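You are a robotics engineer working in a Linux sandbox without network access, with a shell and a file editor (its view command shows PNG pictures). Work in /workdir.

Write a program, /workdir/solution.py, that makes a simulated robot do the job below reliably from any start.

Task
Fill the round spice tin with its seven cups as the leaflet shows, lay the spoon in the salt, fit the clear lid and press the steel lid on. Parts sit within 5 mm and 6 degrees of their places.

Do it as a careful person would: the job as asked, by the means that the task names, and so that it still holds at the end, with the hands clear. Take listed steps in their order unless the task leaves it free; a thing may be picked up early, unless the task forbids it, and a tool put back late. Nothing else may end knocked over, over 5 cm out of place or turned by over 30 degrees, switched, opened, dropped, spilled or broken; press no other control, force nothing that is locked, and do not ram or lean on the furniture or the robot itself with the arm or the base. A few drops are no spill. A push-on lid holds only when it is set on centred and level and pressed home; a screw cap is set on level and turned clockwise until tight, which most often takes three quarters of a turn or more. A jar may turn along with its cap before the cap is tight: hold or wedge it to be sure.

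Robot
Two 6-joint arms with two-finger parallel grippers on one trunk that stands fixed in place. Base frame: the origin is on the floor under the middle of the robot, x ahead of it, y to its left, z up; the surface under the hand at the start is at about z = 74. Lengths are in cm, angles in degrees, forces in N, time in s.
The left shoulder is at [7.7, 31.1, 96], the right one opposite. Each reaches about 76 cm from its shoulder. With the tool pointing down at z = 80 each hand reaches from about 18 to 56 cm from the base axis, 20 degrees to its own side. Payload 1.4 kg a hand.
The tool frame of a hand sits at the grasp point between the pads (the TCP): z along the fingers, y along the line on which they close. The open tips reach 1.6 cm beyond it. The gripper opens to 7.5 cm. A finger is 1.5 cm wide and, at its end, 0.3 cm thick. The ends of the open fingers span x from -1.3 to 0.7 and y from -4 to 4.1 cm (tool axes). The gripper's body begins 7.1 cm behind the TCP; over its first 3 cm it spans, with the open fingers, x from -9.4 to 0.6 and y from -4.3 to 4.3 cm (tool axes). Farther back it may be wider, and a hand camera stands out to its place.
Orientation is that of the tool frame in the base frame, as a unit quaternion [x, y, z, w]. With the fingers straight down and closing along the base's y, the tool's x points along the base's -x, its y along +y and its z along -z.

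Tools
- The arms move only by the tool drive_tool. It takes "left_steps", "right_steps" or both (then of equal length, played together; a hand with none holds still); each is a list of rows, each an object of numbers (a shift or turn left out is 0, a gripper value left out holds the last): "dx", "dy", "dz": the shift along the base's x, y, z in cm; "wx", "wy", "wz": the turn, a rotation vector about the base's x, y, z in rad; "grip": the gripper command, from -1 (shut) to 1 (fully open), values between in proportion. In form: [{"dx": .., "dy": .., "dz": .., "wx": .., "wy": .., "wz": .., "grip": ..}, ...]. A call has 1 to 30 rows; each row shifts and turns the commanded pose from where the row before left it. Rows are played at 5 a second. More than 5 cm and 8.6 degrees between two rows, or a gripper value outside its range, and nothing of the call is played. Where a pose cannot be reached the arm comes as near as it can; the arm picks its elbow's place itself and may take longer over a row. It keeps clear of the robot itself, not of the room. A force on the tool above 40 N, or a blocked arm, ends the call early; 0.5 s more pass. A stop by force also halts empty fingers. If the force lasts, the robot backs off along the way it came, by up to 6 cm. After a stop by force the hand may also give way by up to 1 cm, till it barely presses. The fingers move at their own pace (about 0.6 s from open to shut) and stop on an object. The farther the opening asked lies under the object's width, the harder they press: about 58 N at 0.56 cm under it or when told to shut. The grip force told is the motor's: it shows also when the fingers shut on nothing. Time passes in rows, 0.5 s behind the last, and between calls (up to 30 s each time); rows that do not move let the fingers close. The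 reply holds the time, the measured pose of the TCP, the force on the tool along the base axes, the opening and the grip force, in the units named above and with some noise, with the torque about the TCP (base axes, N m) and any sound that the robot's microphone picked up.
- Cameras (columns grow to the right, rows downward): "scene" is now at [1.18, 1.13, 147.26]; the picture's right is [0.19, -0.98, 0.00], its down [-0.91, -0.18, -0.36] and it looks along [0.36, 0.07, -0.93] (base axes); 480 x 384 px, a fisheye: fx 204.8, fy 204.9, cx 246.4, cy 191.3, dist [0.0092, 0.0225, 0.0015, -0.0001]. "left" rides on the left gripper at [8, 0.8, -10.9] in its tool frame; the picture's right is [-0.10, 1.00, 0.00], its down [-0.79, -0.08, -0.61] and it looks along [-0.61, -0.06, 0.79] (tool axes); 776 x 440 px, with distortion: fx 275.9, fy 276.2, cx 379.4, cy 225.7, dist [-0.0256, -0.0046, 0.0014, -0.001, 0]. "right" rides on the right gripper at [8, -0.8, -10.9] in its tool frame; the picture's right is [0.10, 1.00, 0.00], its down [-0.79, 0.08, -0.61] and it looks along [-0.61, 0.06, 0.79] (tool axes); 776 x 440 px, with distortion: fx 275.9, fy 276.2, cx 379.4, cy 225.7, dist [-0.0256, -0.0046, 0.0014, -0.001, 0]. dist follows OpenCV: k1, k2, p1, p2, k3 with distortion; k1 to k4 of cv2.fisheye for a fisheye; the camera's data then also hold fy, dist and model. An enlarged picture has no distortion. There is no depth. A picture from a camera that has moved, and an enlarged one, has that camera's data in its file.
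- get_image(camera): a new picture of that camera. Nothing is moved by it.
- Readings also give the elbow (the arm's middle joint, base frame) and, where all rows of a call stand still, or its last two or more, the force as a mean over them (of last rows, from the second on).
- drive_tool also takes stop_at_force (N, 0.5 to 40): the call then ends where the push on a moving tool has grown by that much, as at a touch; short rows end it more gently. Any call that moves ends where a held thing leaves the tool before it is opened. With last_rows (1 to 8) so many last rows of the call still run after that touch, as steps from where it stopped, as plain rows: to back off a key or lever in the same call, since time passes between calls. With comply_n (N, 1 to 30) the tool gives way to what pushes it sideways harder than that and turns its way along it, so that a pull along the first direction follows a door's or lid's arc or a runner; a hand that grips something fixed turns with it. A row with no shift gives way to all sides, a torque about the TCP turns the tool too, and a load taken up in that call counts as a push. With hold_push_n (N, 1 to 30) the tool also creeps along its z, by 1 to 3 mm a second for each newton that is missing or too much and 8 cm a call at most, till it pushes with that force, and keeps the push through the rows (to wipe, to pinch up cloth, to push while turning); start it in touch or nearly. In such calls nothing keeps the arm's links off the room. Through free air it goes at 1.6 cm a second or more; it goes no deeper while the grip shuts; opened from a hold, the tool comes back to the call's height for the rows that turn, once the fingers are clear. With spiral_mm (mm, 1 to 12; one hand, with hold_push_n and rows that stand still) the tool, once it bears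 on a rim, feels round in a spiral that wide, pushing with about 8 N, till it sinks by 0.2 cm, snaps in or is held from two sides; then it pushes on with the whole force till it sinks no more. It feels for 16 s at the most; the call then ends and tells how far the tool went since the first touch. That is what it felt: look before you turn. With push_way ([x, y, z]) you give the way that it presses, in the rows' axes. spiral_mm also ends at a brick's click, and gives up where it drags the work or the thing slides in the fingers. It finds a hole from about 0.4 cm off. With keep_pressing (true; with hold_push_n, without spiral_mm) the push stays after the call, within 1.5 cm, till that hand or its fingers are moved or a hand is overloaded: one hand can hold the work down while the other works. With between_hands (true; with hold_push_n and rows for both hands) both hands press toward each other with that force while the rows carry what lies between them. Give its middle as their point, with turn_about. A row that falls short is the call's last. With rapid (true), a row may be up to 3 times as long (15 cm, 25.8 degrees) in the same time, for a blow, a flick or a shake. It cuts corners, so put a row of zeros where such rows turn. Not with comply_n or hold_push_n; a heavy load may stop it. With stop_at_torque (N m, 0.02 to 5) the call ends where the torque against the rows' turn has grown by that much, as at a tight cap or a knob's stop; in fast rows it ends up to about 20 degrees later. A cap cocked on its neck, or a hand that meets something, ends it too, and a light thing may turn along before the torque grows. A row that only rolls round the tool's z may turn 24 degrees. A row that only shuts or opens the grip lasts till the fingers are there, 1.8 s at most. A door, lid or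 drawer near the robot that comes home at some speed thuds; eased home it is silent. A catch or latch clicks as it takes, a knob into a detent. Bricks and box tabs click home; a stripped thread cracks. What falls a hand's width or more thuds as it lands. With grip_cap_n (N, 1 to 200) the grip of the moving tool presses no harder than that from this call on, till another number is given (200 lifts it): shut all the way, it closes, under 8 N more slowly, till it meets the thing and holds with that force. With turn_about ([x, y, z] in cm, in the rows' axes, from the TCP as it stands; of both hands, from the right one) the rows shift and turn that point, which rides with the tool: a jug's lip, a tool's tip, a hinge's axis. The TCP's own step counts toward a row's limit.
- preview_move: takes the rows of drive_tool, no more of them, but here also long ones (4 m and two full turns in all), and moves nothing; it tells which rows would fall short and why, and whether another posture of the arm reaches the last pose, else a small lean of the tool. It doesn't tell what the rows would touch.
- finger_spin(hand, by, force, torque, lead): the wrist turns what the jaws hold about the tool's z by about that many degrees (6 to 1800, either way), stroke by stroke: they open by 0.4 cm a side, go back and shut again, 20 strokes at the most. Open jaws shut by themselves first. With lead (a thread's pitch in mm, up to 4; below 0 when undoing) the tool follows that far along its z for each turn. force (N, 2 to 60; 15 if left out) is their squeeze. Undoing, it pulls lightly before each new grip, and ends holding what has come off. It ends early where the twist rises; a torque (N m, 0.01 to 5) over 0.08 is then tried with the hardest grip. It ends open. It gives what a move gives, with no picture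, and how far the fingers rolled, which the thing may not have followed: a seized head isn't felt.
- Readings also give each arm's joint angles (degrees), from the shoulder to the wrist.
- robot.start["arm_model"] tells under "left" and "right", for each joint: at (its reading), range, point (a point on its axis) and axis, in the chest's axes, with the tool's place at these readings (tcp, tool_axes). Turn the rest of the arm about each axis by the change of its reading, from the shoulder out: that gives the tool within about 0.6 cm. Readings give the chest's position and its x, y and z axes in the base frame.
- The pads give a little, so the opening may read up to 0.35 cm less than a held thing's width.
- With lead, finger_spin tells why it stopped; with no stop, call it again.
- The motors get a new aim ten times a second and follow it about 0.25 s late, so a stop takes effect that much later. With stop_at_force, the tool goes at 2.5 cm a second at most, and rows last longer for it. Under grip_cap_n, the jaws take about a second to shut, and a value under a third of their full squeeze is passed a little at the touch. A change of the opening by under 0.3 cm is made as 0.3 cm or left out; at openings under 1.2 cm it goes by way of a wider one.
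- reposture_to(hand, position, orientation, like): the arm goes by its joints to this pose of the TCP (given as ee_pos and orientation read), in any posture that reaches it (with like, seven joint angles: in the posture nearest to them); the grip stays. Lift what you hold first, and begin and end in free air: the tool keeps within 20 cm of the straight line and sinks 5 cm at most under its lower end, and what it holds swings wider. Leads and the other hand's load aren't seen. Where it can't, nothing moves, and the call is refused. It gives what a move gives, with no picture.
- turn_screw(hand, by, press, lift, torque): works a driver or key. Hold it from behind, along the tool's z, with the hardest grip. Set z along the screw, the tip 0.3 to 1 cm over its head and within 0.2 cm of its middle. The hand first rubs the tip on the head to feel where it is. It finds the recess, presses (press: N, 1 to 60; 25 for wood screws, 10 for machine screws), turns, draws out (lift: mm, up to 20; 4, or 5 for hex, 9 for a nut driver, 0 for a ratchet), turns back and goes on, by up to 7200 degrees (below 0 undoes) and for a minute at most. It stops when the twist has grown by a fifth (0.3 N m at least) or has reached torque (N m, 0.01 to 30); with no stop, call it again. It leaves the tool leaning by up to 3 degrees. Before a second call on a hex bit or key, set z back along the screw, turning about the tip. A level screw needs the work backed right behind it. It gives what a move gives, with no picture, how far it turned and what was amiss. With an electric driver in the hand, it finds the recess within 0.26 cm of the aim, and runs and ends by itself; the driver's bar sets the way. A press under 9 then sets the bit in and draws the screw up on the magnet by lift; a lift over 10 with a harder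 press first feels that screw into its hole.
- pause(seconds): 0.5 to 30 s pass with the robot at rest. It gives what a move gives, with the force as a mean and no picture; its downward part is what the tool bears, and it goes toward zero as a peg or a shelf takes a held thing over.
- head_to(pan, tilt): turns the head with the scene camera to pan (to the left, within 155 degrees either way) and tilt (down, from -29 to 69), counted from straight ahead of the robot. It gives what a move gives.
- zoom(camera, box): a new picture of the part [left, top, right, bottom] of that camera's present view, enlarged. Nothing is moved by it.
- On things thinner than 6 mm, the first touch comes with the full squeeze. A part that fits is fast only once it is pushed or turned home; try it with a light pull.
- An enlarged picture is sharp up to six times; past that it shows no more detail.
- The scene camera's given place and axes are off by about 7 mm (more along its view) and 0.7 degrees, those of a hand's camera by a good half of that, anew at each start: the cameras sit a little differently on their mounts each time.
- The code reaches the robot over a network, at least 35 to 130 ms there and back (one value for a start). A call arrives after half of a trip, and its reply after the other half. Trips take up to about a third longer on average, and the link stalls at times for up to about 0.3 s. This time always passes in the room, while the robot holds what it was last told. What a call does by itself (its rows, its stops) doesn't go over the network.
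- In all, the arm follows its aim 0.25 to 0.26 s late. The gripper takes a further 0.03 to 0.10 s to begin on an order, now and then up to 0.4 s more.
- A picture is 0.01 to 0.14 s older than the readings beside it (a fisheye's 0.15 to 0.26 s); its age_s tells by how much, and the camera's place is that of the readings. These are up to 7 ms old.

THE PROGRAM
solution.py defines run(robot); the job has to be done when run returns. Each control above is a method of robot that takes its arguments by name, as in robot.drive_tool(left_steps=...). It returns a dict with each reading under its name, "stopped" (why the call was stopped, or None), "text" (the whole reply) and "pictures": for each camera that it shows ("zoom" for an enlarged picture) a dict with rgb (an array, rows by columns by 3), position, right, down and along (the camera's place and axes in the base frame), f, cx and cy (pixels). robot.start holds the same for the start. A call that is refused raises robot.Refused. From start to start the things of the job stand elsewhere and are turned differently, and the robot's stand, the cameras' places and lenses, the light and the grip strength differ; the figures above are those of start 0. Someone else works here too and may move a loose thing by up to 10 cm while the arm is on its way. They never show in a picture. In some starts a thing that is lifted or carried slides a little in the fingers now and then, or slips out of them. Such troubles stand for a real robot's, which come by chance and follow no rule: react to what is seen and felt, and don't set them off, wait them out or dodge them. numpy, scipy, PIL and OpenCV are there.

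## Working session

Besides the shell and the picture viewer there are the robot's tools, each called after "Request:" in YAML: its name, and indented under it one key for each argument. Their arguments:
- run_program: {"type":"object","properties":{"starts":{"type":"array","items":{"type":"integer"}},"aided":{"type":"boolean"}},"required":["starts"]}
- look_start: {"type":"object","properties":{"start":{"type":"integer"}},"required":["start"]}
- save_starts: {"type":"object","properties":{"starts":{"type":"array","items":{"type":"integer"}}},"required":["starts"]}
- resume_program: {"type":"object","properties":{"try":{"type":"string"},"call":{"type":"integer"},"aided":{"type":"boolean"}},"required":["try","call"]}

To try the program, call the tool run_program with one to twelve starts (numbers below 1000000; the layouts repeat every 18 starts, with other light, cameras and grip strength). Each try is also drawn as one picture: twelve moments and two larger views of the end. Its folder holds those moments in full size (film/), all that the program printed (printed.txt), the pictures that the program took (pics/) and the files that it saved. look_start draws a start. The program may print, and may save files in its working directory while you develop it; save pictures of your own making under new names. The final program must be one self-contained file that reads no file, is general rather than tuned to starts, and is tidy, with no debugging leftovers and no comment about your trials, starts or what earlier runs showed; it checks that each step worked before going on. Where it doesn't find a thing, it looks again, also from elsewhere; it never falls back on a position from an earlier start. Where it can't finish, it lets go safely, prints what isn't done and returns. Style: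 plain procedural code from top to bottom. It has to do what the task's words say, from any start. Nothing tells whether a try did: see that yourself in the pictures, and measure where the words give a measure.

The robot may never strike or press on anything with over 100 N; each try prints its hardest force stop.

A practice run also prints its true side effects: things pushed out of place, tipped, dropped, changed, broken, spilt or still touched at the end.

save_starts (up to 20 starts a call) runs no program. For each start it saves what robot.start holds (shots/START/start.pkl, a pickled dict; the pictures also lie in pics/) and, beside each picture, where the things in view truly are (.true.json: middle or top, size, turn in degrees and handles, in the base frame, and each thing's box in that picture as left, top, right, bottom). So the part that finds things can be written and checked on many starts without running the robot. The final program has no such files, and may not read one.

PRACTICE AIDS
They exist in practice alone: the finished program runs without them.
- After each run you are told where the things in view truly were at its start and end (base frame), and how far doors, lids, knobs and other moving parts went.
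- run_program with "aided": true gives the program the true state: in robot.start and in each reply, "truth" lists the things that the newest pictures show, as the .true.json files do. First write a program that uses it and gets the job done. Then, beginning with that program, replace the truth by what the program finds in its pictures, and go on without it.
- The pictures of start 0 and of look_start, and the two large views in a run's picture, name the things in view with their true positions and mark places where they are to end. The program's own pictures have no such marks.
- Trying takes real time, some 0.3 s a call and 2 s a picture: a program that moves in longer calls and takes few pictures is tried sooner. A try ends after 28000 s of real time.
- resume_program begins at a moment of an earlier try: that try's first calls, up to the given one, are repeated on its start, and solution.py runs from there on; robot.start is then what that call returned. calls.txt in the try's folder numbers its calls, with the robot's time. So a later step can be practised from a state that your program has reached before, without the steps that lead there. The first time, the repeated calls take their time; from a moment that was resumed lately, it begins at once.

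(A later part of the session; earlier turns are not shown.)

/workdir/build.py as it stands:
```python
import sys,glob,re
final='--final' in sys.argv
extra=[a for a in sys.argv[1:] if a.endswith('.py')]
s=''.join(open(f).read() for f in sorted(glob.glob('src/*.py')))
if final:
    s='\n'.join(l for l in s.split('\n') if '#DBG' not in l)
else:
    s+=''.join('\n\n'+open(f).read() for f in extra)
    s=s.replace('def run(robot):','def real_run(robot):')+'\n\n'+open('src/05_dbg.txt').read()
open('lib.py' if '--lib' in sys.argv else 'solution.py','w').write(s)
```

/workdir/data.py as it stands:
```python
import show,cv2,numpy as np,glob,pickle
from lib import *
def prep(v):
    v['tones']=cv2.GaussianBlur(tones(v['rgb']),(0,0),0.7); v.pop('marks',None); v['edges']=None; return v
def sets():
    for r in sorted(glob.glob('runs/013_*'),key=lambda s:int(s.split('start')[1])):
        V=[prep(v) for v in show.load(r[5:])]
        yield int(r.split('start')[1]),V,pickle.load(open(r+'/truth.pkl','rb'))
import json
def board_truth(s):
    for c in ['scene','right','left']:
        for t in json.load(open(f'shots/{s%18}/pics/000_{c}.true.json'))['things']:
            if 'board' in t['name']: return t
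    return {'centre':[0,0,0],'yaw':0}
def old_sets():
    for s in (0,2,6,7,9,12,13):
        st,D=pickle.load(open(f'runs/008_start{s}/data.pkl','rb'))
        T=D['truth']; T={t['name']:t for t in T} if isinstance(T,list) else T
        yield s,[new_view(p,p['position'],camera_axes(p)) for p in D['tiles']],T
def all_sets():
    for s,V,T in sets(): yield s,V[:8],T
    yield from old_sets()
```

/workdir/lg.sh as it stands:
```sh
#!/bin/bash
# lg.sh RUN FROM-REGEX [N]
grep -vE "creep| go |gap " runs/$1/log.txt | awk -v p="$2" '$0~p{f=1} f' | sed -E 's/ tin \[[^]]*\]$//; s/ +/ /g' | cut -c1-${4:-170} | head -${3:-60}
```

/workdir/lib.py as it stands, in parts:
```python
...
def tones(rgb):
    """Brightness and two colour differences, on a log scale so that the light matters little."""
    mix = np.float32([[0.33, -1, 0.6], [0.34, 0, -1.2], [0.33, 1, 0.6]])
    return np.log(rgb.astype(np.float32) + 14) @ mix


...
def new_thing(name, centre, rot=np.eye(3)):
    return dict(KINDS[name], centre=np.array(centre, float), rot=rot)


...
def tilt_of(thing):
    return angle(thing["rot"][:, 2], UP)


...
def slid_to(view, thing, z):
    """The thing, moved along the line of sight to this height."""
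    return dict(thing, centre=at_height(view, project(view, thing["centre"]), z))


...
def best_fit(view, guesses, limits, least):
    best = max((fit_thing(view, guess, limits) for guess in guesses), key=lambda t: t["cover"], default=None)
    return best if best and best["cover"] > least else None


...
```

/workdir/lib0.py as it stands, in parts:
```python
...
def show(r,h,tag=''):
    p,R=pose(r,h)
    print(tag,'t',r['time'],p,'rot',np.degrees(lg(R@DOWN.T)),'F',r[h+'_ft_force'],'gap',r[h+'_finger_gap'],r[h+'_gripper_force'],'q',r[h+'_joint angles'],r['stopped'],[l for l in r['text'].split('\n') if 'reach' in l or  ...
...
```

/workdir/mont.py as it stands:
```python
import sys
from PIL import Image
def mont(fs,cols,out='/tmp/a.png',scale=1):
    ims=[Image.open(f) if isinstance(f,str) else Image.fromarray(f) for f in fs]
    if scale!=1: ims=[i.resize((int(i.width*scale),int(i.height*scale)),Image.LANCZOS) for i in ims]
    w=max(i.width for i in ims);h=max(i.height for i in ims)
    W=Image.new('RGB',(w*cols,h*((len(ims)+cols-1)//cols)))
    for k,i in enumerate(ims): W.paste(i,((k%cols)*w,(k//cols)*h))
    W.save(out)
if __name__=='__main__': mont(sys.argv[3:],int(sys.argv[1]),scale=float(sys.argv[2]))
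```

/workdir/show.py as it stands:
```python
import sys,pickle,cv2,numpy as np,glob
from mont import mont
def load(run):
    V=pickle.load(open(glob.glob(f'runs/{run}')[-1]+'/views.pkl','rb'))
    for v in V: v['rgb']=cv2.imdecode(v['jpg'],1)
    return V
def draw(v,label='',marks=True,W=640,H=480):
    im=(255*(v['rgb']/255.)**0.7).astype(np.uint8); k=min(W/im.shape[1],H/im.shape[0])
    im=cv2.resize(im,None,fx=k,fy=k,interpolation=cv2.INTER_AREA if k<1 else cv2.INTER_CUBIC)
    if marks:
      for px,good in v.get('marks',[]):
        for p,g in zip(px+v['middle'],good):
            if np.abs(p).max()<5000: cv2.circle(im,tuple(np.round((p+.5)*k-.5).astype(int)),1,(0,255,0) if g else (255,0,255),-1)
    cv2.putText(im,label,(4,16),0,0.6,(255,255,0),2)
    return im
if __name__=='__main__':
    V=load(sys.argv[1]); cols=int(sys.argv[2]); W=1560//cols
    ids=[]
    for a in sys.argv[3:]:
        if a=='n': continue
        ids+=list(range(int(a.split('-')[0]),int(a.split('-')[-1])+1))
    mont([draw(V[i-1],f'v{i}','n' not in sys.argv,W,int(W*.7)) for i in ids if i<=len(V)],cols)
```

View /workdir/runs/003_start4/pics/001_zoom.png

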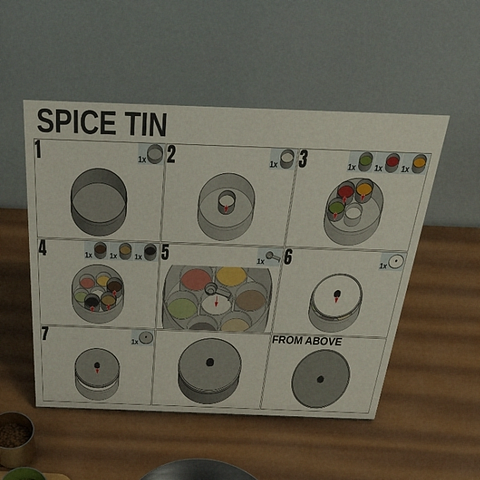

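```bash
cd /workdir && ./lg.sh 017_start13 study 62 150; echo; ./lg.sh 017_start0 "==== little" 45 150
```

```text
 118.0 v23 study right 0.60 0.00
 147.7 v24 fingers right [0.76 0.02 0.03] [0.54]
 147.7 v25 fix [-0.07 -0.99 -0.33] [0. 0. 0.] cover 0.83
 147.7 v25 spoon [40.86 1.66 74.76] yaw 41.20 pitch/roll [12.57 1.09]
 147.7 v25 ==== little spice spoon left pitch 15 yaw -180 w 0.8 [-2.13 0. 1.67] room 0.47 [39.95 0.85 74.95] 41 -> [ 36.79 -11.21 74.9 ] -180 STOP
 172.5 v26 fingers left [-0.1 0.1 -0.2] [0.56]
 172.5 v27 fix [0.89 1.68 1.49] [-1.31 0.93 -0.02] cover 0.71
 183.0 v28 fix [ 0. -0.54 0.27] [ 0.25 -0.13 0.21] cover 0.54
 183.0 v28 stage 3.50 0.63 est [39.94 0.23 78.58]
 183.0 v28 truth [40.27 0.89 75.25] 12 41.00
 184.2 v29 fix [ 0.07 0.09 -0.01] [ 0.23 -0.13 -0.57] cover 0.57
 184.2 v29 stage 3.50 0.17 est [39.9 0.99 78.13]
 184.2 v29 truth [40.27 0.89 75.25] 12 41.00
 186.6 v30 fix [ 0.11 -0.13 0.01] [0.7 0.24 0.9 ] cover 0.54
 186.6 v30 stage 1.60 0.16 est [40.1 0.74 76.6 ]
 186.6 v30 truth [40.27 0.89 75.25] 12 41.00
 192.8 v30 truth [39.97 0.49 75.25] 13 41.00
 199.4 v30 truth [40.07 0.49 79.65] 13 41.00
 199.4 v31 held [ 0.36 0.13 -0.34] [-8.53 6.96 2.89] cover 0.49 0.70
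 209.8 v31 ground [-0.12 -0.15 -0. ] time: 209.8|left_ee_pos: [34.27, -11.57, 76.5]|left_orientation: [0.012, 0.995, -0.069, 0.073]|left_ft_force: [-0
 209.8 v31 truth [ 37.39 -10.86 74.95] 4 180.00
 211.6 v31 truth [ 37.39 -10.86 74.85] 0 180.00
 221.8 v31 truth [ 37.39 -10.86 74.85] 0 180.00
 234.2 v32 cups [0.11 0.1 0.04 0.15 0.06 0.16 0.12] [5 4 0 1 2 6 3] [0.63 0.98 0.61 0.65 0.84 0.84 0.73] [ 0.03 -0.06 0.01]
 234.2 v32 in salt? 0.47 [ 0.78 -2.85 0.05] 78.43
 234.2 v32 study right 0.60 0.00
 259.8 v33 fingers right [0.77 0.02 0.03] [0.54]
 259.8 v34 fix [ 0.55 -1.12 -0.33] [0. 0. 0.] cover 0.75
 259.8 v34 spoon [ 36.22 -11. 74.41] yaw 179.39 pitch/roll [0.56 4.48]
 259.8 v34 ==== little spice spoon right pitch 15 yaw -180 w 0.8 [-2.13 0. 1.67] room 0.26 [ 37.37 -10.98 74.85] 179 -> [ 53.68 -11.68 77.8 ] -90 TIN
 265.1 v35 fingers right [0.77 0.02 0.03] [0.55]
 265.1 v36 fix [-0.38 0.13 0.16] [-2.18 1.15 -0.39] cover 0.77
 275.0 v37 fix [-0.21 -0.15 0.22] [-0.66 0.8 0.51] cover 0.71
 275.0 v37 stage 3.50 0.12 est [ 37.33 -11.06 78.53]
 275.0 v37 truth [ 37.39 -10.86 74.85] 0 180.00
 278.2 v38 fix [ 0.02 -0.26 -0.06] [-0.81 -0.28 -0.65] cover 0.76
 278.2 v38 stage 1.60 0.23 est [ 37.28 -11.24 76.27]
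 278.2 v38 truth [ 37.39 -10.86 74.85] 0 180.00
 280.4 v39 fix [-0.03 0.03 -0.01] [-0.46 0.25 0.01] cover 0.75
 280.4 v39 stage 1.60 0.06 est [ 37.35 -10.93 76.44]
 280.4 v39 truth [ 37.39 -10.86 74.85] 0 180.00
 286.5 v39 truth [ 37.49 -10.66 74.95] 1 180.00
 292.8 v39 truth [ 37.49 -10.56 79.65] 1 180.00
 292.8 v40 held [-0.14 -0.04 0.18] [-0.17 0.91 -1.22] cover 0.54 0.70
 297.6 v41 fix [-0.14 -0.27 -0.08] [-0.43 1.07 -0. ] cover 0.77
 297.6 v42 held [ 0.04 -0. -0.01] [-0.02 0.6 -0.16] cover 0.42 0.70
 297.6 v42 room now 0.21 short -0.05 -90.00
 302.7 v43 fix [-0.02 -0.14 0.08] [ 0.02 -0.32 -0. ] cover 0.72
 302.7 v44 held [ 0.02 -0.01 -0.03] [-1. -0.06 -0.19] cover 0.40 0.70
 302.7 v44 stage 4.60 0.22 est [ 53.75 -11.81 82.81]
 302.7 v44 truth [ 53.72 -12.11 83.05] 2 -89.00
 305.2 v45 fix [-0.04 0.1 -0. ] [0.06 0.05 0. ] cover 0.72
 305.2 v46 held [ 0.03 -0.01 -0.04] [-0.97 -0.03 -0.13] cover 0.43 0.70
 305.2 v46 stage 4.60 0.13 est [ 53.8 -11.69 82.49]
 305.2 v46 truth [ 53.74 -12.01 82.65] 2 -90.00
 309.1 v47 fix [ 0.06 -0.2 0.01] [ 0.06 -0.12 -0. ] cover 0.66
 309.1 v47 stage 1.80 0.23 est [ 53.54 -11.84 79.3 ]
 309.1 v47 truth [ 53.52 -12.11 79.55] 2 -89.00
 312.3 v48 fix [-0.08 0.22 -0.02] [ 0.07 -0.04 0. ] cover 0.68
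 312.3 v48 stage 1.80 0.20 est [ 53.58 -11.51 79.66]
 312.3 v48 truth [ 53.52 -11.81 79.85] 3 -89.00
 314.6 v49 fix [-0.02 0.02 0.01] [-0.2 0.05 -0. ] cover 0.63

 142.5 v24 ==== little spice spoon right pitch -5 yaw -180 w 0.8 [-2.19 0. 0.91] room 0.47 [29.4 2.99 75.65] 150 -> [ 44.32 -11.24 77.8 ] -90 TIN
 167.5 v25 fingers right [ 0.4 -0.03 -0.48] [0.62]
 167.5 v26 fix [ 1.36 -1.22 -0.05] [-0.71 0.95 6.28] cover 0.69
 176.7 v27 fix [-0.46 0.17 0.1 ] [-0.45 0.03 -0.54] cover 0.58
 176.7 v27 stage 3.50 0.53 est [28.97 3.28 79.21]
 176.7 v27 truth [29.45 3.08 75.65] 0 149.00
 178.8 v28 fix [ 0.08 -0.05 -0.14] [-0.06 0.11 -0.18] cover 0.60
 178.8 v28 stage 3.50 0.21 est [29.52 2.83 78.97]
 178.8 v28 truth [29.45 3.08 75.65] 0 149.00
 181.4 v29 fix [-0.06 0. -0.08] [-0.5 -0.62 -0.9 ] cover 0.56
 181.4 v29 stage 1.60 0.19 est [29.27 3.08 77.09]
 181.4 v29 truth [29.45 3.08 75.65] 0 149.00
 182.5 v30 fix [-0.29 0.17 0.02] [-0.2 -0.47 0.65] cover 0.60
 182.5 v30 stage 1.60 0.39 est [29.07 3.16 77.16]
 182.5 v30 truth [29.45 3.08 75.65] 0 149.00
 183.7 v31 fix [ 0.23 -0.1 -0.12] [-0.24 -0.38 -0.51] cover 0.57
 183.7 v31 stage 1.60 0.33 est [29.69 2.85 77.05]
 183.7 v31 truth [29.45 3.08 75.65] 0 149.00
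 184.9 v32 fix [-0.06 -0.01 0.08] [ 0.26 -0.14 0.2 ] cover 0.57
 184.9 v32 stage 1.60 0.13 est [29.31 2.91 77.21]
 184.9 v32 truth [29.45 3.08 75.65] 0 149.00
 191.1 v32 truth [29.95 3.38 75.65] 0 149.00
 197.6 v32 truth [29.95 3.38 79.95] 0 149.00
 197.6 v33 held [ 0.21 -0.11 -0.23] [-0.16 -5.47 -1.87] cover 0.49 0.70
 203.4 v34 fix [ 1. -0.17 0.38] [-4.07 -1.43 0. ] cover 0.82
 203.4 v35 held [ 0.06 0.02 -0.08] [ 6.63 -0.54 -1.47] cover 0.39 0.70
 203.4 v35 room now 0.52 short -0.05 -90.00
 210.4 v36 fix [-0.12 -0.1 -0.07] [ 0.14 -0.11 -0. ] cover 0.71
 210.4 v37 held [-0.01 -0.03 0.18] [ 7.79 -3.93 -2.15] cover 0.36 0.70
 210.4 v37 stage 4.60 0.21 est [ 44.17 -11.35 82.14]
 210.4 v37 truth [ 43.93 -11.29 81.85] 4 -83.00
 211.8 v38 fix [ 0.06 -0.16 -0.01] [-0.17 0.15 0. ] cover 0.72
 211.8 v39 held [0.01 0.02 0.16] [ 0.14 -4.49 0.55] cover 0.42 0.70
 211.8 v39 stage 4.60 0.37 est [ 44.34 -11.34 82.09]
 211.8 v39 truth [ 44.15 -11.29 81.95] 4 -84.00
 214.4 v40 fix [-0.01 -0.05 -0.06] [ 0.11 -0.33 0. ] cover 0.72
 214.4 v41 held [-0.11 0. 0.11] [ 2.99 2.61 -0.74] cover 0.35 0.70
 214.4 v41 stage 4.60 0.13 est [ 44.21 -11.18 82.3 ]
 214.4 v41 truth [ 44.05 -11.09 82.05] 1 -84.00
 217.9 v42 fix [-0. 0.13 -0.02] [-0.11 0.21 -0. ] cover 0.71
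 217.9 v42 stage 1.80 0.20 est [ 44.18 -11.15 79.27]
 217.9 v42 truth [ 43.95 -11.09 79.05] 1 -84.00
 220.1 v43 fix [ 0.04 -0.16 -0.04] [-0.13 -0.01 0. ] cover 0.68
 220.1 v43 stage 1.80 0.10 est [ 44.37 -11.32 79.5 ]
 220.1 v43 truth [ 44.15 -11.19 79.35] 1 -84.00
```

```bash
cd /workdir && ./lg.sh 017_start6 study 200 170 | grep -vE "fix|stage|truth|fingers|cups " | head -40; echo; ./lg.sh 017_start2 study 200 170 | grep -vE "fix|stage|truth|fingers|cups " | head -20; cat t17.py t18.py
```

```text
 103.4 v17 study left 0.60 -40.00
 147.0 v20 in salt? 0.43 [-0.16 -2.96 0.05] 47.55
 147.0 v20 study left 0.60 -40.00
 186.7 v23 in salt? 0.49 [ 0.77 -2.86 0.08] 75.47
 186.7 v23 study right 0.60 20.00
 211.8 v25 spoon [42.87 -6.85 74.68] yaw -0.55 pitch/roll [-4.58 51.76]
 211.8 v25 ==== little spice spoon right pitch -30 yaw 90 w 4.4 [0.3 1.15 1.1 ] room 0.24 [41.74 -7.2 75.05] -1 -> [ 36.04 -23.67 74.9 ] 175 STOP
 247.5 v31 held [-0.02 0.03 -0.03] [ 0.37 2.15 -0.21] cover 0.73 4.37
 260.4 v31 ground [ 0.04 0.22 -0. ] time: 260.4|left_ee_pos: [13.76, 52.14, 96.78]|left_orientation: [-0.571, 0.821, 0.0, 0.001]|left_ft_force: [-0.6, -0.2, 0.3]|left_mea
 282.2 v32 in salt? 0.49 [ 0.75 -2.89 0.06] 74.81
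 282.2 v32 SURVEY FAILED
 282.2 v33 in salt? 0.42 [ 1.78 -1.01 0.04] -136.28
 282.2 v33 study left -0.10 40.00
 338.0 v36 in salt? 0.53 [ 1.78 -1.93 0.02] -158.36
 338.0 v36 SURVEY FAILED
 338.0 v37 in salt? 0.50 [ 0.78 -2.89 0.08] 75.05
 338.0 v37 study left 0.02 40.00
 398.2 v40 in salt? 0.41 [ 1.27 -2.54 0.08] 165.01
 398.2 v40 SURVEY FAILED
 398.2 v41 in salt? 0.52 [ 0.76 -2.94 0.03] 74.71
 398.2 v41 SURVEY FAILED
 398.2 v42 in salt? 0.43 [-0.17 -2.91 0.01] 42.98
 398.2 v42 study left 0.60 0.00
 474.9 v44 in salt? 0.55 [ 1.76 -1.93 0.03] -159.11
 474.9 v44 SURVEY FAILED
 474.9 v45 in salt? 0.52 [ 0.77 -2.87 0.1 ] 75.36
 474.9 v45 study left -0.09 40.00
 533.5 v47 ==== spice tin lid right pitch 20 yaw 0 w 2.0 [0.27 0. 2.35] room 0.60 [ 55.54 -46.08 75.53] -20 -> [ 50.91 -23.36 80.9 ] 10 TIN
 566.2 v52 held [-0.08 0. -0.29] [-0.1 -0.59 -0. ] cover 0.64 2.07
 570.9 v53 lid seen 0.60 tin 0.38 [-0. 0.03 -0. ]
 572.6 v54 lid seen 0.66 tin 0.43 [-0.03 -0.01 -0. ]
 583.1 v54 HELD UP 1.18
 592.5 v55 TIN AGAIN [ 0.01 -0.01 0. ]
 599.9 v56 lid seen 0.61 tin 0.50 [-0.05 0.02 0. ]
 608.4 v56 HELD UP 1.52
 618.0 v57 TIN AGAIN [0. 0. 0.]
 618.0 v57 FALLBACK
 627.5 v57 ground [ 0.21 0.29 -0. ] time: 627.5|left_ee_pos: [13.79, 51.88, 96.72]|left_orientation: [-0.578, 0.816, 0.003, 0.001]|left_ft_force: [-0.1, 0.5, 0.3]|left_me
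 646.5 v58 ON TIN 0.81 [-0.68 0.31 0.79] 0.27 False
 646.5 v58 END mem 412 cpu 227.89

 117.2 v22 study left 0.60 0.00
 147.3 v24 spoon [40.66 12.42 74.97] yaw 155.86 pitch/roll [ 8.31 -54.96]
 147.3 v24 ==== little spice spoon left pitch 35 yaw 90 w 4.4 [-0.1 1.15 1.1 ] room 0.16 [41.58 11.6 75.05] 156 -> [54.74 -0.93 77.8 ] -90 TIN
 181.9 v30 held [ 0.09 0.02 -0.07] [ 1.74 -0.38 -1.15] cover 0.68 4.35
 191.9 v32 held [ 0.07 0.01 -0.09] [2.45 0.79 0.82] cover 0.67 4.35
 191.9 v32 room now 0.11 short 0.75 -90.00
 200.0 v34 held [-0.04 0. 0.01] [-1.59 0.02 -0.21] cover 0.65 4.35
 216.4 v38 HELD UP 0.94
 216.4 v38 down [ 0.53 -0.43 0.65] est [55.29 -1.37 79.19]
 236.9 v39 in salt? 0.81 [ 0.4 -0.04 -0.01] -97.61
 236.9 v40 ==== spice tin lid right pitch 30 yaw 0 w 2.0 [0.4 0. 2.29] room 0.60 [ 56.1 -24.99 75.13] 5 -> [54.41 -1.93 80.9 ] 30 TIN
 275.4 v45 held [ 0.43 -0. 0.35] [-0.16 -1.11 -0. ] cover 0.64 2.04
 280.2 v46 lid seen 0.68 tin 0.39 [-0.09 0.02 0. ]
 282.0 v47 lid seen 0.69 tin 0.42 [-0.03 0.01 -0. ]
 288.2 v48 lid seen 0.61 tin 0.49 [-0.06 -0. 0. ]
 293.8 v49 lid seen 0.49 tin 0.47 [-0.05 0. 0. ]
 299.5 v50 lid seen 0.58 tin 0.42 [ 1.02 0.51 -0. ]
 305.1 v51 lid seen 0.53 tin 0.38 [0.98 0.46 0. ]
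 317.8 v51 time: 317.8|left_ee_pos: [12.74, 51.8, 97.0]|left_orientation: [-0.573, 0.82, -0.001, -0.001]|left_ft_force: [0.0, -0.3, 0.2]|left_mean force: [0.32, 0.5, 0.03
 317.8 v51 lid down [1.18 0.61 1.59] 3.34
from data import *
import time,os
class R: pass
W=[]
ROT={2:(6,-56),6:(-8,54),9:(9,-27),13:(9,-5)}
for s,V,T in all_sets():
    r=R(); r.start=pickle.load(open(f'shots/{s%18}/start.pkl','rb')); w=new_world(r)
    plan=plan_view(V[0]['eye'],V); find_tin(w,plan); find_cups(w,plan); find_spoon(w,plan); find_lid(w,plan,'clear lid'); find_lid(w,plan,'steel lid')
    for k in ('robot','reply'): w.pop(k)
    w['lens']={'scene':{'position':V[0]['eye']}}; w['T']=T
    W.append((s,w))
pickle.dump(W,open('/tmp/worlds.pkl','wb'))
from lib import *
import pickle,time
ROT={2:(6,-56),6:(-8,54),9:(9,-27),13:(9,-5)}
def nm(m): h=m['hold']; return '%s%s y%d p%d z%.1f %.2f'%(h['hand'][0],'E' if h['width']>2 else '',round(yaw_of(h['rot'].T)),round(np.degrees(np.arcsin(-h['rot'][0,2]))),(h['centre']+h['rot']@[2.2,0,0])[2],m['room'])
for s,w in sorted(pickle.load(open('/tmp/worlds.pkl','rb')),key=lambda a:a[0]%18):
    t=w['T']['little spice spoon']; p,r=ROT.get(s%18,(0,0)); t0=time.time()
    w['cups']={n:new_thing('cup',place_of(w,n)) for n in CUPS}
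    sp=dict(w['spoon'],rot=spin(t['yaw'])@turn([0,-np.radians(p),0])@turn([np.radians(r),0,0])); w['spoon']=None
    sp=come_to_rest(w,sp); o=['dz %.2f'%((sp['centre']+sp['rot']@[1.15,0,-.45])[2]-t['centre'][2])]
    for k in range(3):
        stops=free_stops(w,HANDLE_END,SPOON_H,1.6)
        m=plan_move(w,SPOON_HOLDS+END_HOLDS*(tilt_of(sp)>15),new_station(sp['centre'],sp['rot'],1.8),spoon_place(w),stops)
        o.append(nm(m))
        if 'place' in m['end']: break
        sp=new_thing('spoon',m['end']['centre'],m['end']['rot'])
    print(s,t['tilt'],len(stops),' > '.join(o),'%.0fs'%(time.time()-t0))
```

```bash
cd /workdir && cat t20.py; ./lg.sh 017_start0 "==== spice" 60 200 | grep -vE "fingers|cups "; ./lg.sh 017_start13 "==== spice" 80 200 | grep -vE "fingers|cups " | tail -32
```

```text
import show,numpy as np,cv2,re,sys
from lib import *
rng=np.random.default_rng(0)
for s in (0,2,13):
    V=show.load('017_start%d'%s); L=open('runs/017_start%d/log.txt'%s).read().split('\n')
    for i,l in enumerate(L):
        if 'lid seen' in l or 'ON TIN' in l:
            k=int(re.search(r' v(\d+)',l).group(1))
            tl=[m for m in (L[i:i+5] if 'lid seen' in l else L[:i][::-1]) if ' truth' in m]
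            if not tl: continue
            m=re.search(r'truth \[(.*?)\] (\d+)',tl[0]); t=np.array([float(x) for x in m.group(1).split()])
            v=V[k-1]; v['tones']=cv2.GaussianBlur(tones(v['rgb']),(0,0),0.7); v['edges']=None
            o=[]
            for j in range(3):
                f=fit_thing(v,new_thing('steel lid',t+rng.uniform(-1,1,3)),(2.5,2.5,2.5,9,9,0))
                o.append('%.2f %s %.1f'%(f['cover'],f['centre']-t,tilt_of(f)))
            print(s,k,m.group(2),' | '.join(o))
 244.3 v45 ==== spice tin lid right pitch 0 yaw 0 w 2.0 [0. 0. 2.4] room 0.60 [ 47.5 -33.59 75.38] 20 -> [ 44.32 -12.25 80.9 ] 120 TIN
 257.5 v47 fix [ 0.23 -0.9 0.08] [-3.88 0.1 -0.04] cover 0.74
 264.6 v48 fix [ 0.06 -0.13 -0.06] [ 0.06 -0.07 0. ] cover 0.68
 264.6 v48 stage 3.50 0.20 est [ 47.69 -33.61 78.75]
 264.6 v48 truth [ 47.12 -33.35 75.75] 0 89.00
 267.2 v49 fix [ 0.03 0.09 -0.07] [ 0.07 -0.1 0. ] cover 0.65
 267.2 v49 stage 1.60 0.10 est [ 47.58 -33.55 76.86]
 267.2 v49 truth [ 47.12 -33.35 75.75] 0 89.00
 272.8 v49 truth [ 47.12 -33.35 75.75] 0 89.00
 279.1 v49 truth [ 47.02 -33.35 80.15] 0 90.00
 279.1 v50 held [ 0.01 -0. -0.32] [-0.33 -0. -0. ] cover 0.64 2.08
 284.6 v51 lid seen 0.59 tin 0.42 [-0.07 0.01 0. ]
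 284.6 v51 fix [-1.31 -0.31 -0.03] [-7.26 0.8 -0.01] cover 0.64
 284.6 v51 stage 6.60 1.29 est [ 43.01 -12.65 87.52]
 284.6 v51 truth [ 43.82 -12.65 87.25] 5 -1.00
 286.2 v52 lid seen 0.62 tin 0.44 [-0.08 0.02 0. ]
 286.2 v52 fix [-0.65 0.51 1.15] [ 2.23 -2.43 0. ] cover 0.64
 286.2 v52 stage 6.60 0.95 est [ 43.67 -11.82 88.72]
 286.2 v52 truth [ 45.02 -12.25 87.15] 3 -1.00
 287.5 v53 lid seen 0.66 tin 0.51 [-0.1 0. 0. ]
 287.5 v53 fix [-0.03 0.05 0.16] [ 0.09 0.24 -0. ] cover 0.64
 287.5 v53 stage 6.60 0.18 est [ 44.13 -12.32 87.49]
 287.5 v53 truth [ 45.62 -12.75 85.85] 1 -1.00
 294.8 v54 lid seen 0.62 tin 0.57 [-0.07 0.01 0. ]
 294.8 v54 fix [ 0.1 -0.1 0.11] [-0.19 -0.27 -0. ] cover 0.64
 294.8 v54 stage 1.90 0.37 est [ 44.43 -12.33 83.68]
 294.8 v54 truth [ 45.82 -12.75 81.95] 1 0.00
 300.0 v55 lid seen 0.46 tin 0.55 [-0.06 0.02 0. ]
 300.0 v55 fix [-0.89 0.1 -0.89] [-2.04 -2.41 -0.01] cover 0.64
 300.0 v55 stage 1.90 0.87 est [ 43.6 -12.07 82.32]
 300.0 v55 truth [ 45.92 -12.75 81.75] 6 0.00
 305.1 v56 lid seen 0.45 tin 0.58 [-0.06 0.03 -0. ]
 305.1 v56 fix [-0.61 0.23 0.1 ] [-2.03 -2.95 0.02] cover 0.64
 305.1 v56 stage 1.90 0.95 est [ 43.5 -12.07 82.51]
 305.1 v56 truth [ 46.22 -12.65 81.75] 6 0.00
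 310.3 v57 lid seen 0.48 tin 0.56 [-0.06 0.03 0. ]
 310.3 v57 fix [-0.61 0.14 -0.9 ] [-0.85 -1.45 -0. ] cover 0.64
 310.3 v57 stage 1.90 0.72 est [ 43.84 -12.11 81.7 ]
 310.3 v57 truth [ 47.52 -13.15 81.75] 8 -1.00
 334.2 v57 time: 334.2|left_ee_pos: [13.08, 51.74, 96.97]|left_orientation: [-0.574, 0.819, 0.004, 0.001]|left_ft_force: [-0.8, -0.1, -0.6]|left_mean force: [0.03, 0.1, 0.0]|left_torque: [0.02, 0.02, 
 334.2 v57 lid down [0.29 0.07 0.68] 5.43
 334.2 v57 truth [ 48.12 -13.15 81.65] 7 1.00
 335.9 v57 truth [ 47.82 -13.25 81.65] 8 0.00
 340.1 v57 truth [ 47.52 -13.25 81.65] 7 -1.00
 350.2 v58 ON TIN 0.79 [ 1.67 -0.58 2.62] 6.68 True
 350.2 v58 END mem 339 cpu 55.93
 411.4 v57 stage 1.60 0.15 est [ 54.33 -33.29 76.87]
 411.4 v57 truth [ 54.13 -33.07 75.75] 0 -91.00
 416.6 v57 truth [ 54.13 -33.07 75.75] 0 -91.00
 423.1 v57 truth [ 54.03 -33.07 80.15] 0 -91.00
 423.1 v58 held [-0.14 0.01 -0.24] [ 0.24 -0.54 -0. ] cover 0.58 2.06
 427.5 v59 lid seen 0.52 tin 0.37 [ 0.04 -0.01 0. ]
 427.5 v59 fix [-0.06 0.28 -1.03] [ 4.19 1.82 -0.01] cover 0.58
 427.5 v59 stage 6.60 0.54 est [ 53.65 -12.45 86.18]
 427.5 v59 truth [ 53.53 -12.87 87.15] 1 -66.00
 433.2 v60 lid seen 0.45 tin 0.35 [ 0.42 -0.17 -0. ]
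 433.2 v60 fix [-0.17 0.13 -0.3 ] [ 1.2 1.73 -0. ] cover 0.58
 433.2 v60 stage 1.90 0.23 est [ 53.44 -12.57 82.33]
 433.2 v60 truth [ 53.43 -12.87 83.65] 4 -65.00
 438.5 v61 lid seen 0.47 tin 0.45 [-0.03 0.04 0. ]
 438.5 v61 fix [-0.22 -0.14 0.88] [-1.77 -2.61 0. ] cover 0.58
 438.5 v61 stage 1.90 0.44 est [ 53.49 -12.84 83.71]
 438.5 v61 truth [ 53.73 -13.17 84.15] 6 -66.00
 443.8 v62 lid seen 0.46 tin 0.34 [ 0.8 -0.02 0. ]
 443.8 v62 fix [-0.12 0.08 -0.19] [0.85 2.18 0. ] cover 0.58
 443.8 v62 stage 1.90 0.18 est [ 53.54 -12.56 82.76]
 443.8 v62 truth [ 53.93 -12.87 83.35] 3 -66.00
 445.1 v63 lid seen 0.50 tin 0.48 [-0.02 0.04 0. ]
 445.1 v63 fix [-0.34 -0.09 0.9 ] [-2. -2.62 0. ] cover 0.58
 445.1 v63 stage 1.90 0.55 est [ 53.28 -12.81 83.63]
 445.1 v63 truth [ 53.93 -13.17 83.25] 5 -66.00
 469.3 v63 time: 469.3|left_ee_pos: [13.37, 51.75, 97.68]|left_orientation: [-0.573, 0.819, -0.001, 0.0]|left_ft_force: [0.5, 1.1, -0.9]|left_mean force: [0.04, 0.01, -0.1]|left_torque: [-0.02, 0.01, 
 469.3 v63 lid down [0.44 0.38 1.19] 7.88
 469.3 v63 truth [ 54.83 -12.77 81.85] 4 -65.00
 471.1 v63 truth [ 54.83 -12.67 81.75] 6 -65.00
 476.6 v63 truth [ 53.63 -12.67 81.15] 0 -63.00
 486.5 v64 ON TIN 0.83 [-1.78 0.47 2.25] 0.57 True
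 486.5 v64 END mem 393 cpu 119.06
```

```bash
cd /workdir && python3 build.py --lib && cat > t21.py <<'E'
import show,numpy as np,cv2,re,sys,time
from lib import *
from multiprocessing import Pool
def job(a):
    s,k,t,tilt=a
    rng=np.random.default_rng(k)
    v=show.load('017_start%d'%s)[k-1]; v['tones']=cv2.GaussianBlur(tones(v['rgb']),(0,0),0.7); v['edges']=None
    o=[]
    for j in range(2):
        t0=time.time(); g=new_thing('steel lid',t+rng.uniform(-1,1,3))
        f=best_fit(v,[slid_to(v,g,g['centre'][2]+d) for d in np.arange(-1.8,1.9,0.6)],(1.8,1.8,.4,9,9,0),0)
        f2=best_fit(v,[slid_to(v,f,f['centre'][2]+d) for d in (-.5,0,.5)],(.5,.5,.3,3,3,0),0)
        o.append('%.2f %s %.1f > %.2f %s %.1f'%(f['cover'],f['centre']-t,tilt_of(f),f2['cover'],f2['centre']-t,tilt_of(f2)))
    return '%d %d %s %s %.0fs'%(s,k,tilt,' | '.join(o),time.time()-t0)
J=[]
for s in (0,2,13):
    L=open('runs/017_start%d/log.txt'%s).read().split('\n')
    for i,l in enumerate(L):
        if 'lid seen' in l:
            k=int(re.search(r' v(\d+)',l).group(1))
            tl=[m for m in L[i:i+5] if ' truth' in m]
            if not tl: continue
            m=re.search(r'truth \[(.*?)\] (\d+) .*tin \[(.*?)\]',tl[0]); t=np.array([float(x) for x in m.group(1).split()])+[0,0,.1]
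            tin=np.array([float(x) for x in m.group(3).split(',')])
            if not J or J[-1][0]!=s: tin0=tin
            J.append((s,k,t+tin-tin0,m.group(2)))
print('\n'.join(Pool(4).map(job,J)))
E
nproc; OMP_NUM_THREADS=1 python3 t21.py
```

```text
2
0 51 5 0.76 [ 0.01 -0.02 -0.19] 5.8 > 0.73 [-0.06  0.   -0.06] 5.7 | 0.76 [ 0.   -0.02 -0.16] 5.9 > 0.74 [ 0.01 -0.02 -0.18] 5.8 4s
0 52 3 0.77 [-0.03  0.04 -0.1 ] 3.2 > 0.77 [-0.1   0.06  0.02] 3.2 | 0.78 [-0.07  0.05 -0.04] 3.2 > 0.77 [ 0.01  0.03 -0.16] 3.2 5s
0 53 1 0.76 [-0.15  0.04 -0.04] 0.4 > 0.77 [-0.22  0.07  0.07] 0.7 | 0.76 [-0.11  0.03 -0.1 ] 0.1 > 0.77 [-0.12  0.04 -0.06] 0.2 4s
0 54 1 0.49 [-2.18  0.69  0.93] 7.6 > 0.44 [-2.03  0.68  1.57] 10.4 | 0.49 [-1.66  0.58  1.21] 11.7 > 0.46 [-1.55  0.55  1.01] 12.1 2s
0 55 6 0.54 [ 0.54 -0.28 -1.38] 5.9 > 0.64 [ 0.13 -0.07 -0.57] 6.3 | 0.49 [-2.51  0.74  1.57] 7.1 > 0.47 [-2.51  0.74  1.54] 6.9 3s
0 56 6 0.80 [-0.04 -0.   -0.11] 5.7 > 0.80 [-0.05 -0.   -0.11] 5.8 | 0.58 [ 0.28 -0.03 -0.67] 5.2 > 0.79 [-0.05 -0.   -0.12] 5.7 5s
0 57 8 0.79 [ 0.    0.05 -0.17] 7.1 > 0.78 [ 0.07  0.03 -0.29] 7.0 | 0.78 [-0.02  0.06 -0.15] 7.2 > 0.78 [-0.    0.05 -0.17] 7.1 4s
2 46 1 0.81 [ 0.   -0.05 -0.2 ] 0.5 > 0.81 [-0.11 -0.05 -0.07] 0.4 | 0.81 [-0.06 -0.05 -0.12] 0.5 > 0.81 [ 0.03 -0.06 -0.25] 0.6 5s
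2 47 1 0.80 [ 0.13 -0.01 -0.24] 0.2 > 0.81 [ 0.22 -0.01 -0.36] 0.4 | 0.81 [ 0.17 -0.01 -0.27] 0.3 > 0.81 [ 0.19 -0.01 -0.29] 0.3 3s
2 48 1 0.79 [ 0.14  0.02 -0.21] 0.3 > 0.79 [ 0.15  0.02 -0.23] 0.3 | 0.79 [ 0.13  0.02 -0.21] 0.3 > 0.79 [ 0.15  0.02 -0.23] 0.2 4s
2 49 7 0.81 [ 0.09  0.02 -0.26] 6.1 > 0.82 [ 0.09  0.02 -0.26] 6.1 | 0.80 [ 0.08  0.02 -0.25] 6.0 > 0.81 [ 0.06  0.03 -0.23] 6.1 4s
2 50 6 0.84 [ 0.16 -0.02 -0.34] 5.0 > 0.85 [ 0.23 -0.03 -0.42] 4.8 | 0.85 [ 0.21 -0.03 -0.39] 4.9 > 0.85 [ 0.12 -0.02 -0.28] 5.0 4s
2 51 6 0.65 [-0.73 -0.09  0.94] 5.9 > 0.68 [-0.25 -0.03  0.27] 5.4 | 0.59 [-1.28  0.14  1.  ] 4.3 > 0.60 [-1.35  0.13  1.09] 4.5 4s
13 59 1 0.74 [-0.07  0.09  0.18] 1.5 > 0.74 [-0.09  0.1   0.21] 1.6 | 0.75 [-0.03  0.08  0.12] 1.5 > 0.75 [0.06 0.06 0.02] 1.4 4s
13 60 4 0.72 [-0.09  0.02  0.09] 4.6 > 0.73 [-0.19  0.04  0.23] 4.3 | 0.64 [-0.5   0.1   0.21] 6.3 > 0.65 [-0.52  0.1   0.23] 6.2 4s
13 61 6 0.73 [-0.1   0.08  0.09] 6.3 > 0.72 [-0.13  0.09  0.15] 6.2 | 0.71 [-0.11  0.08  0.1 ] 6.3 > 0.72 [-0.14  0.09  0.14] 6.1 2s
13 62 3 0.61 [-0.54  0.08  0.26] 5.3 > 0.61 [-0.6   0.1   0.33] 5.2 | 0.60 [-0.6   0.1   0.33] 5.1 > 0.62 [-0.63  0.1   0.35] 5.0 2s
13 63 5 0.59 [-0.53  0.14  0.37] 6.8 > 0.61 [-0.4   0.1   0.21] 7.1 | 0.60 [-0.42  0.11  0.22] 7.2 > 0.62 [-0.46  0.11  0.27] 6.9 2s
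```

```bash
cd /workdir && python3 - <<'E'
import show
from mont import mont
A=show.load('017_start0');B=show.load('017_start13');C=show.load('017_start2')
mont([show.draw(v,l,False,520,400) for v,l in ((A[52],'0/53'),(A[53],'0/54'),(C[47],'2/48'),(C[50],'2/51'),(B[58],'13/59'),(B[61],'13/62'))],3)
E
```

```text
(no output)
```

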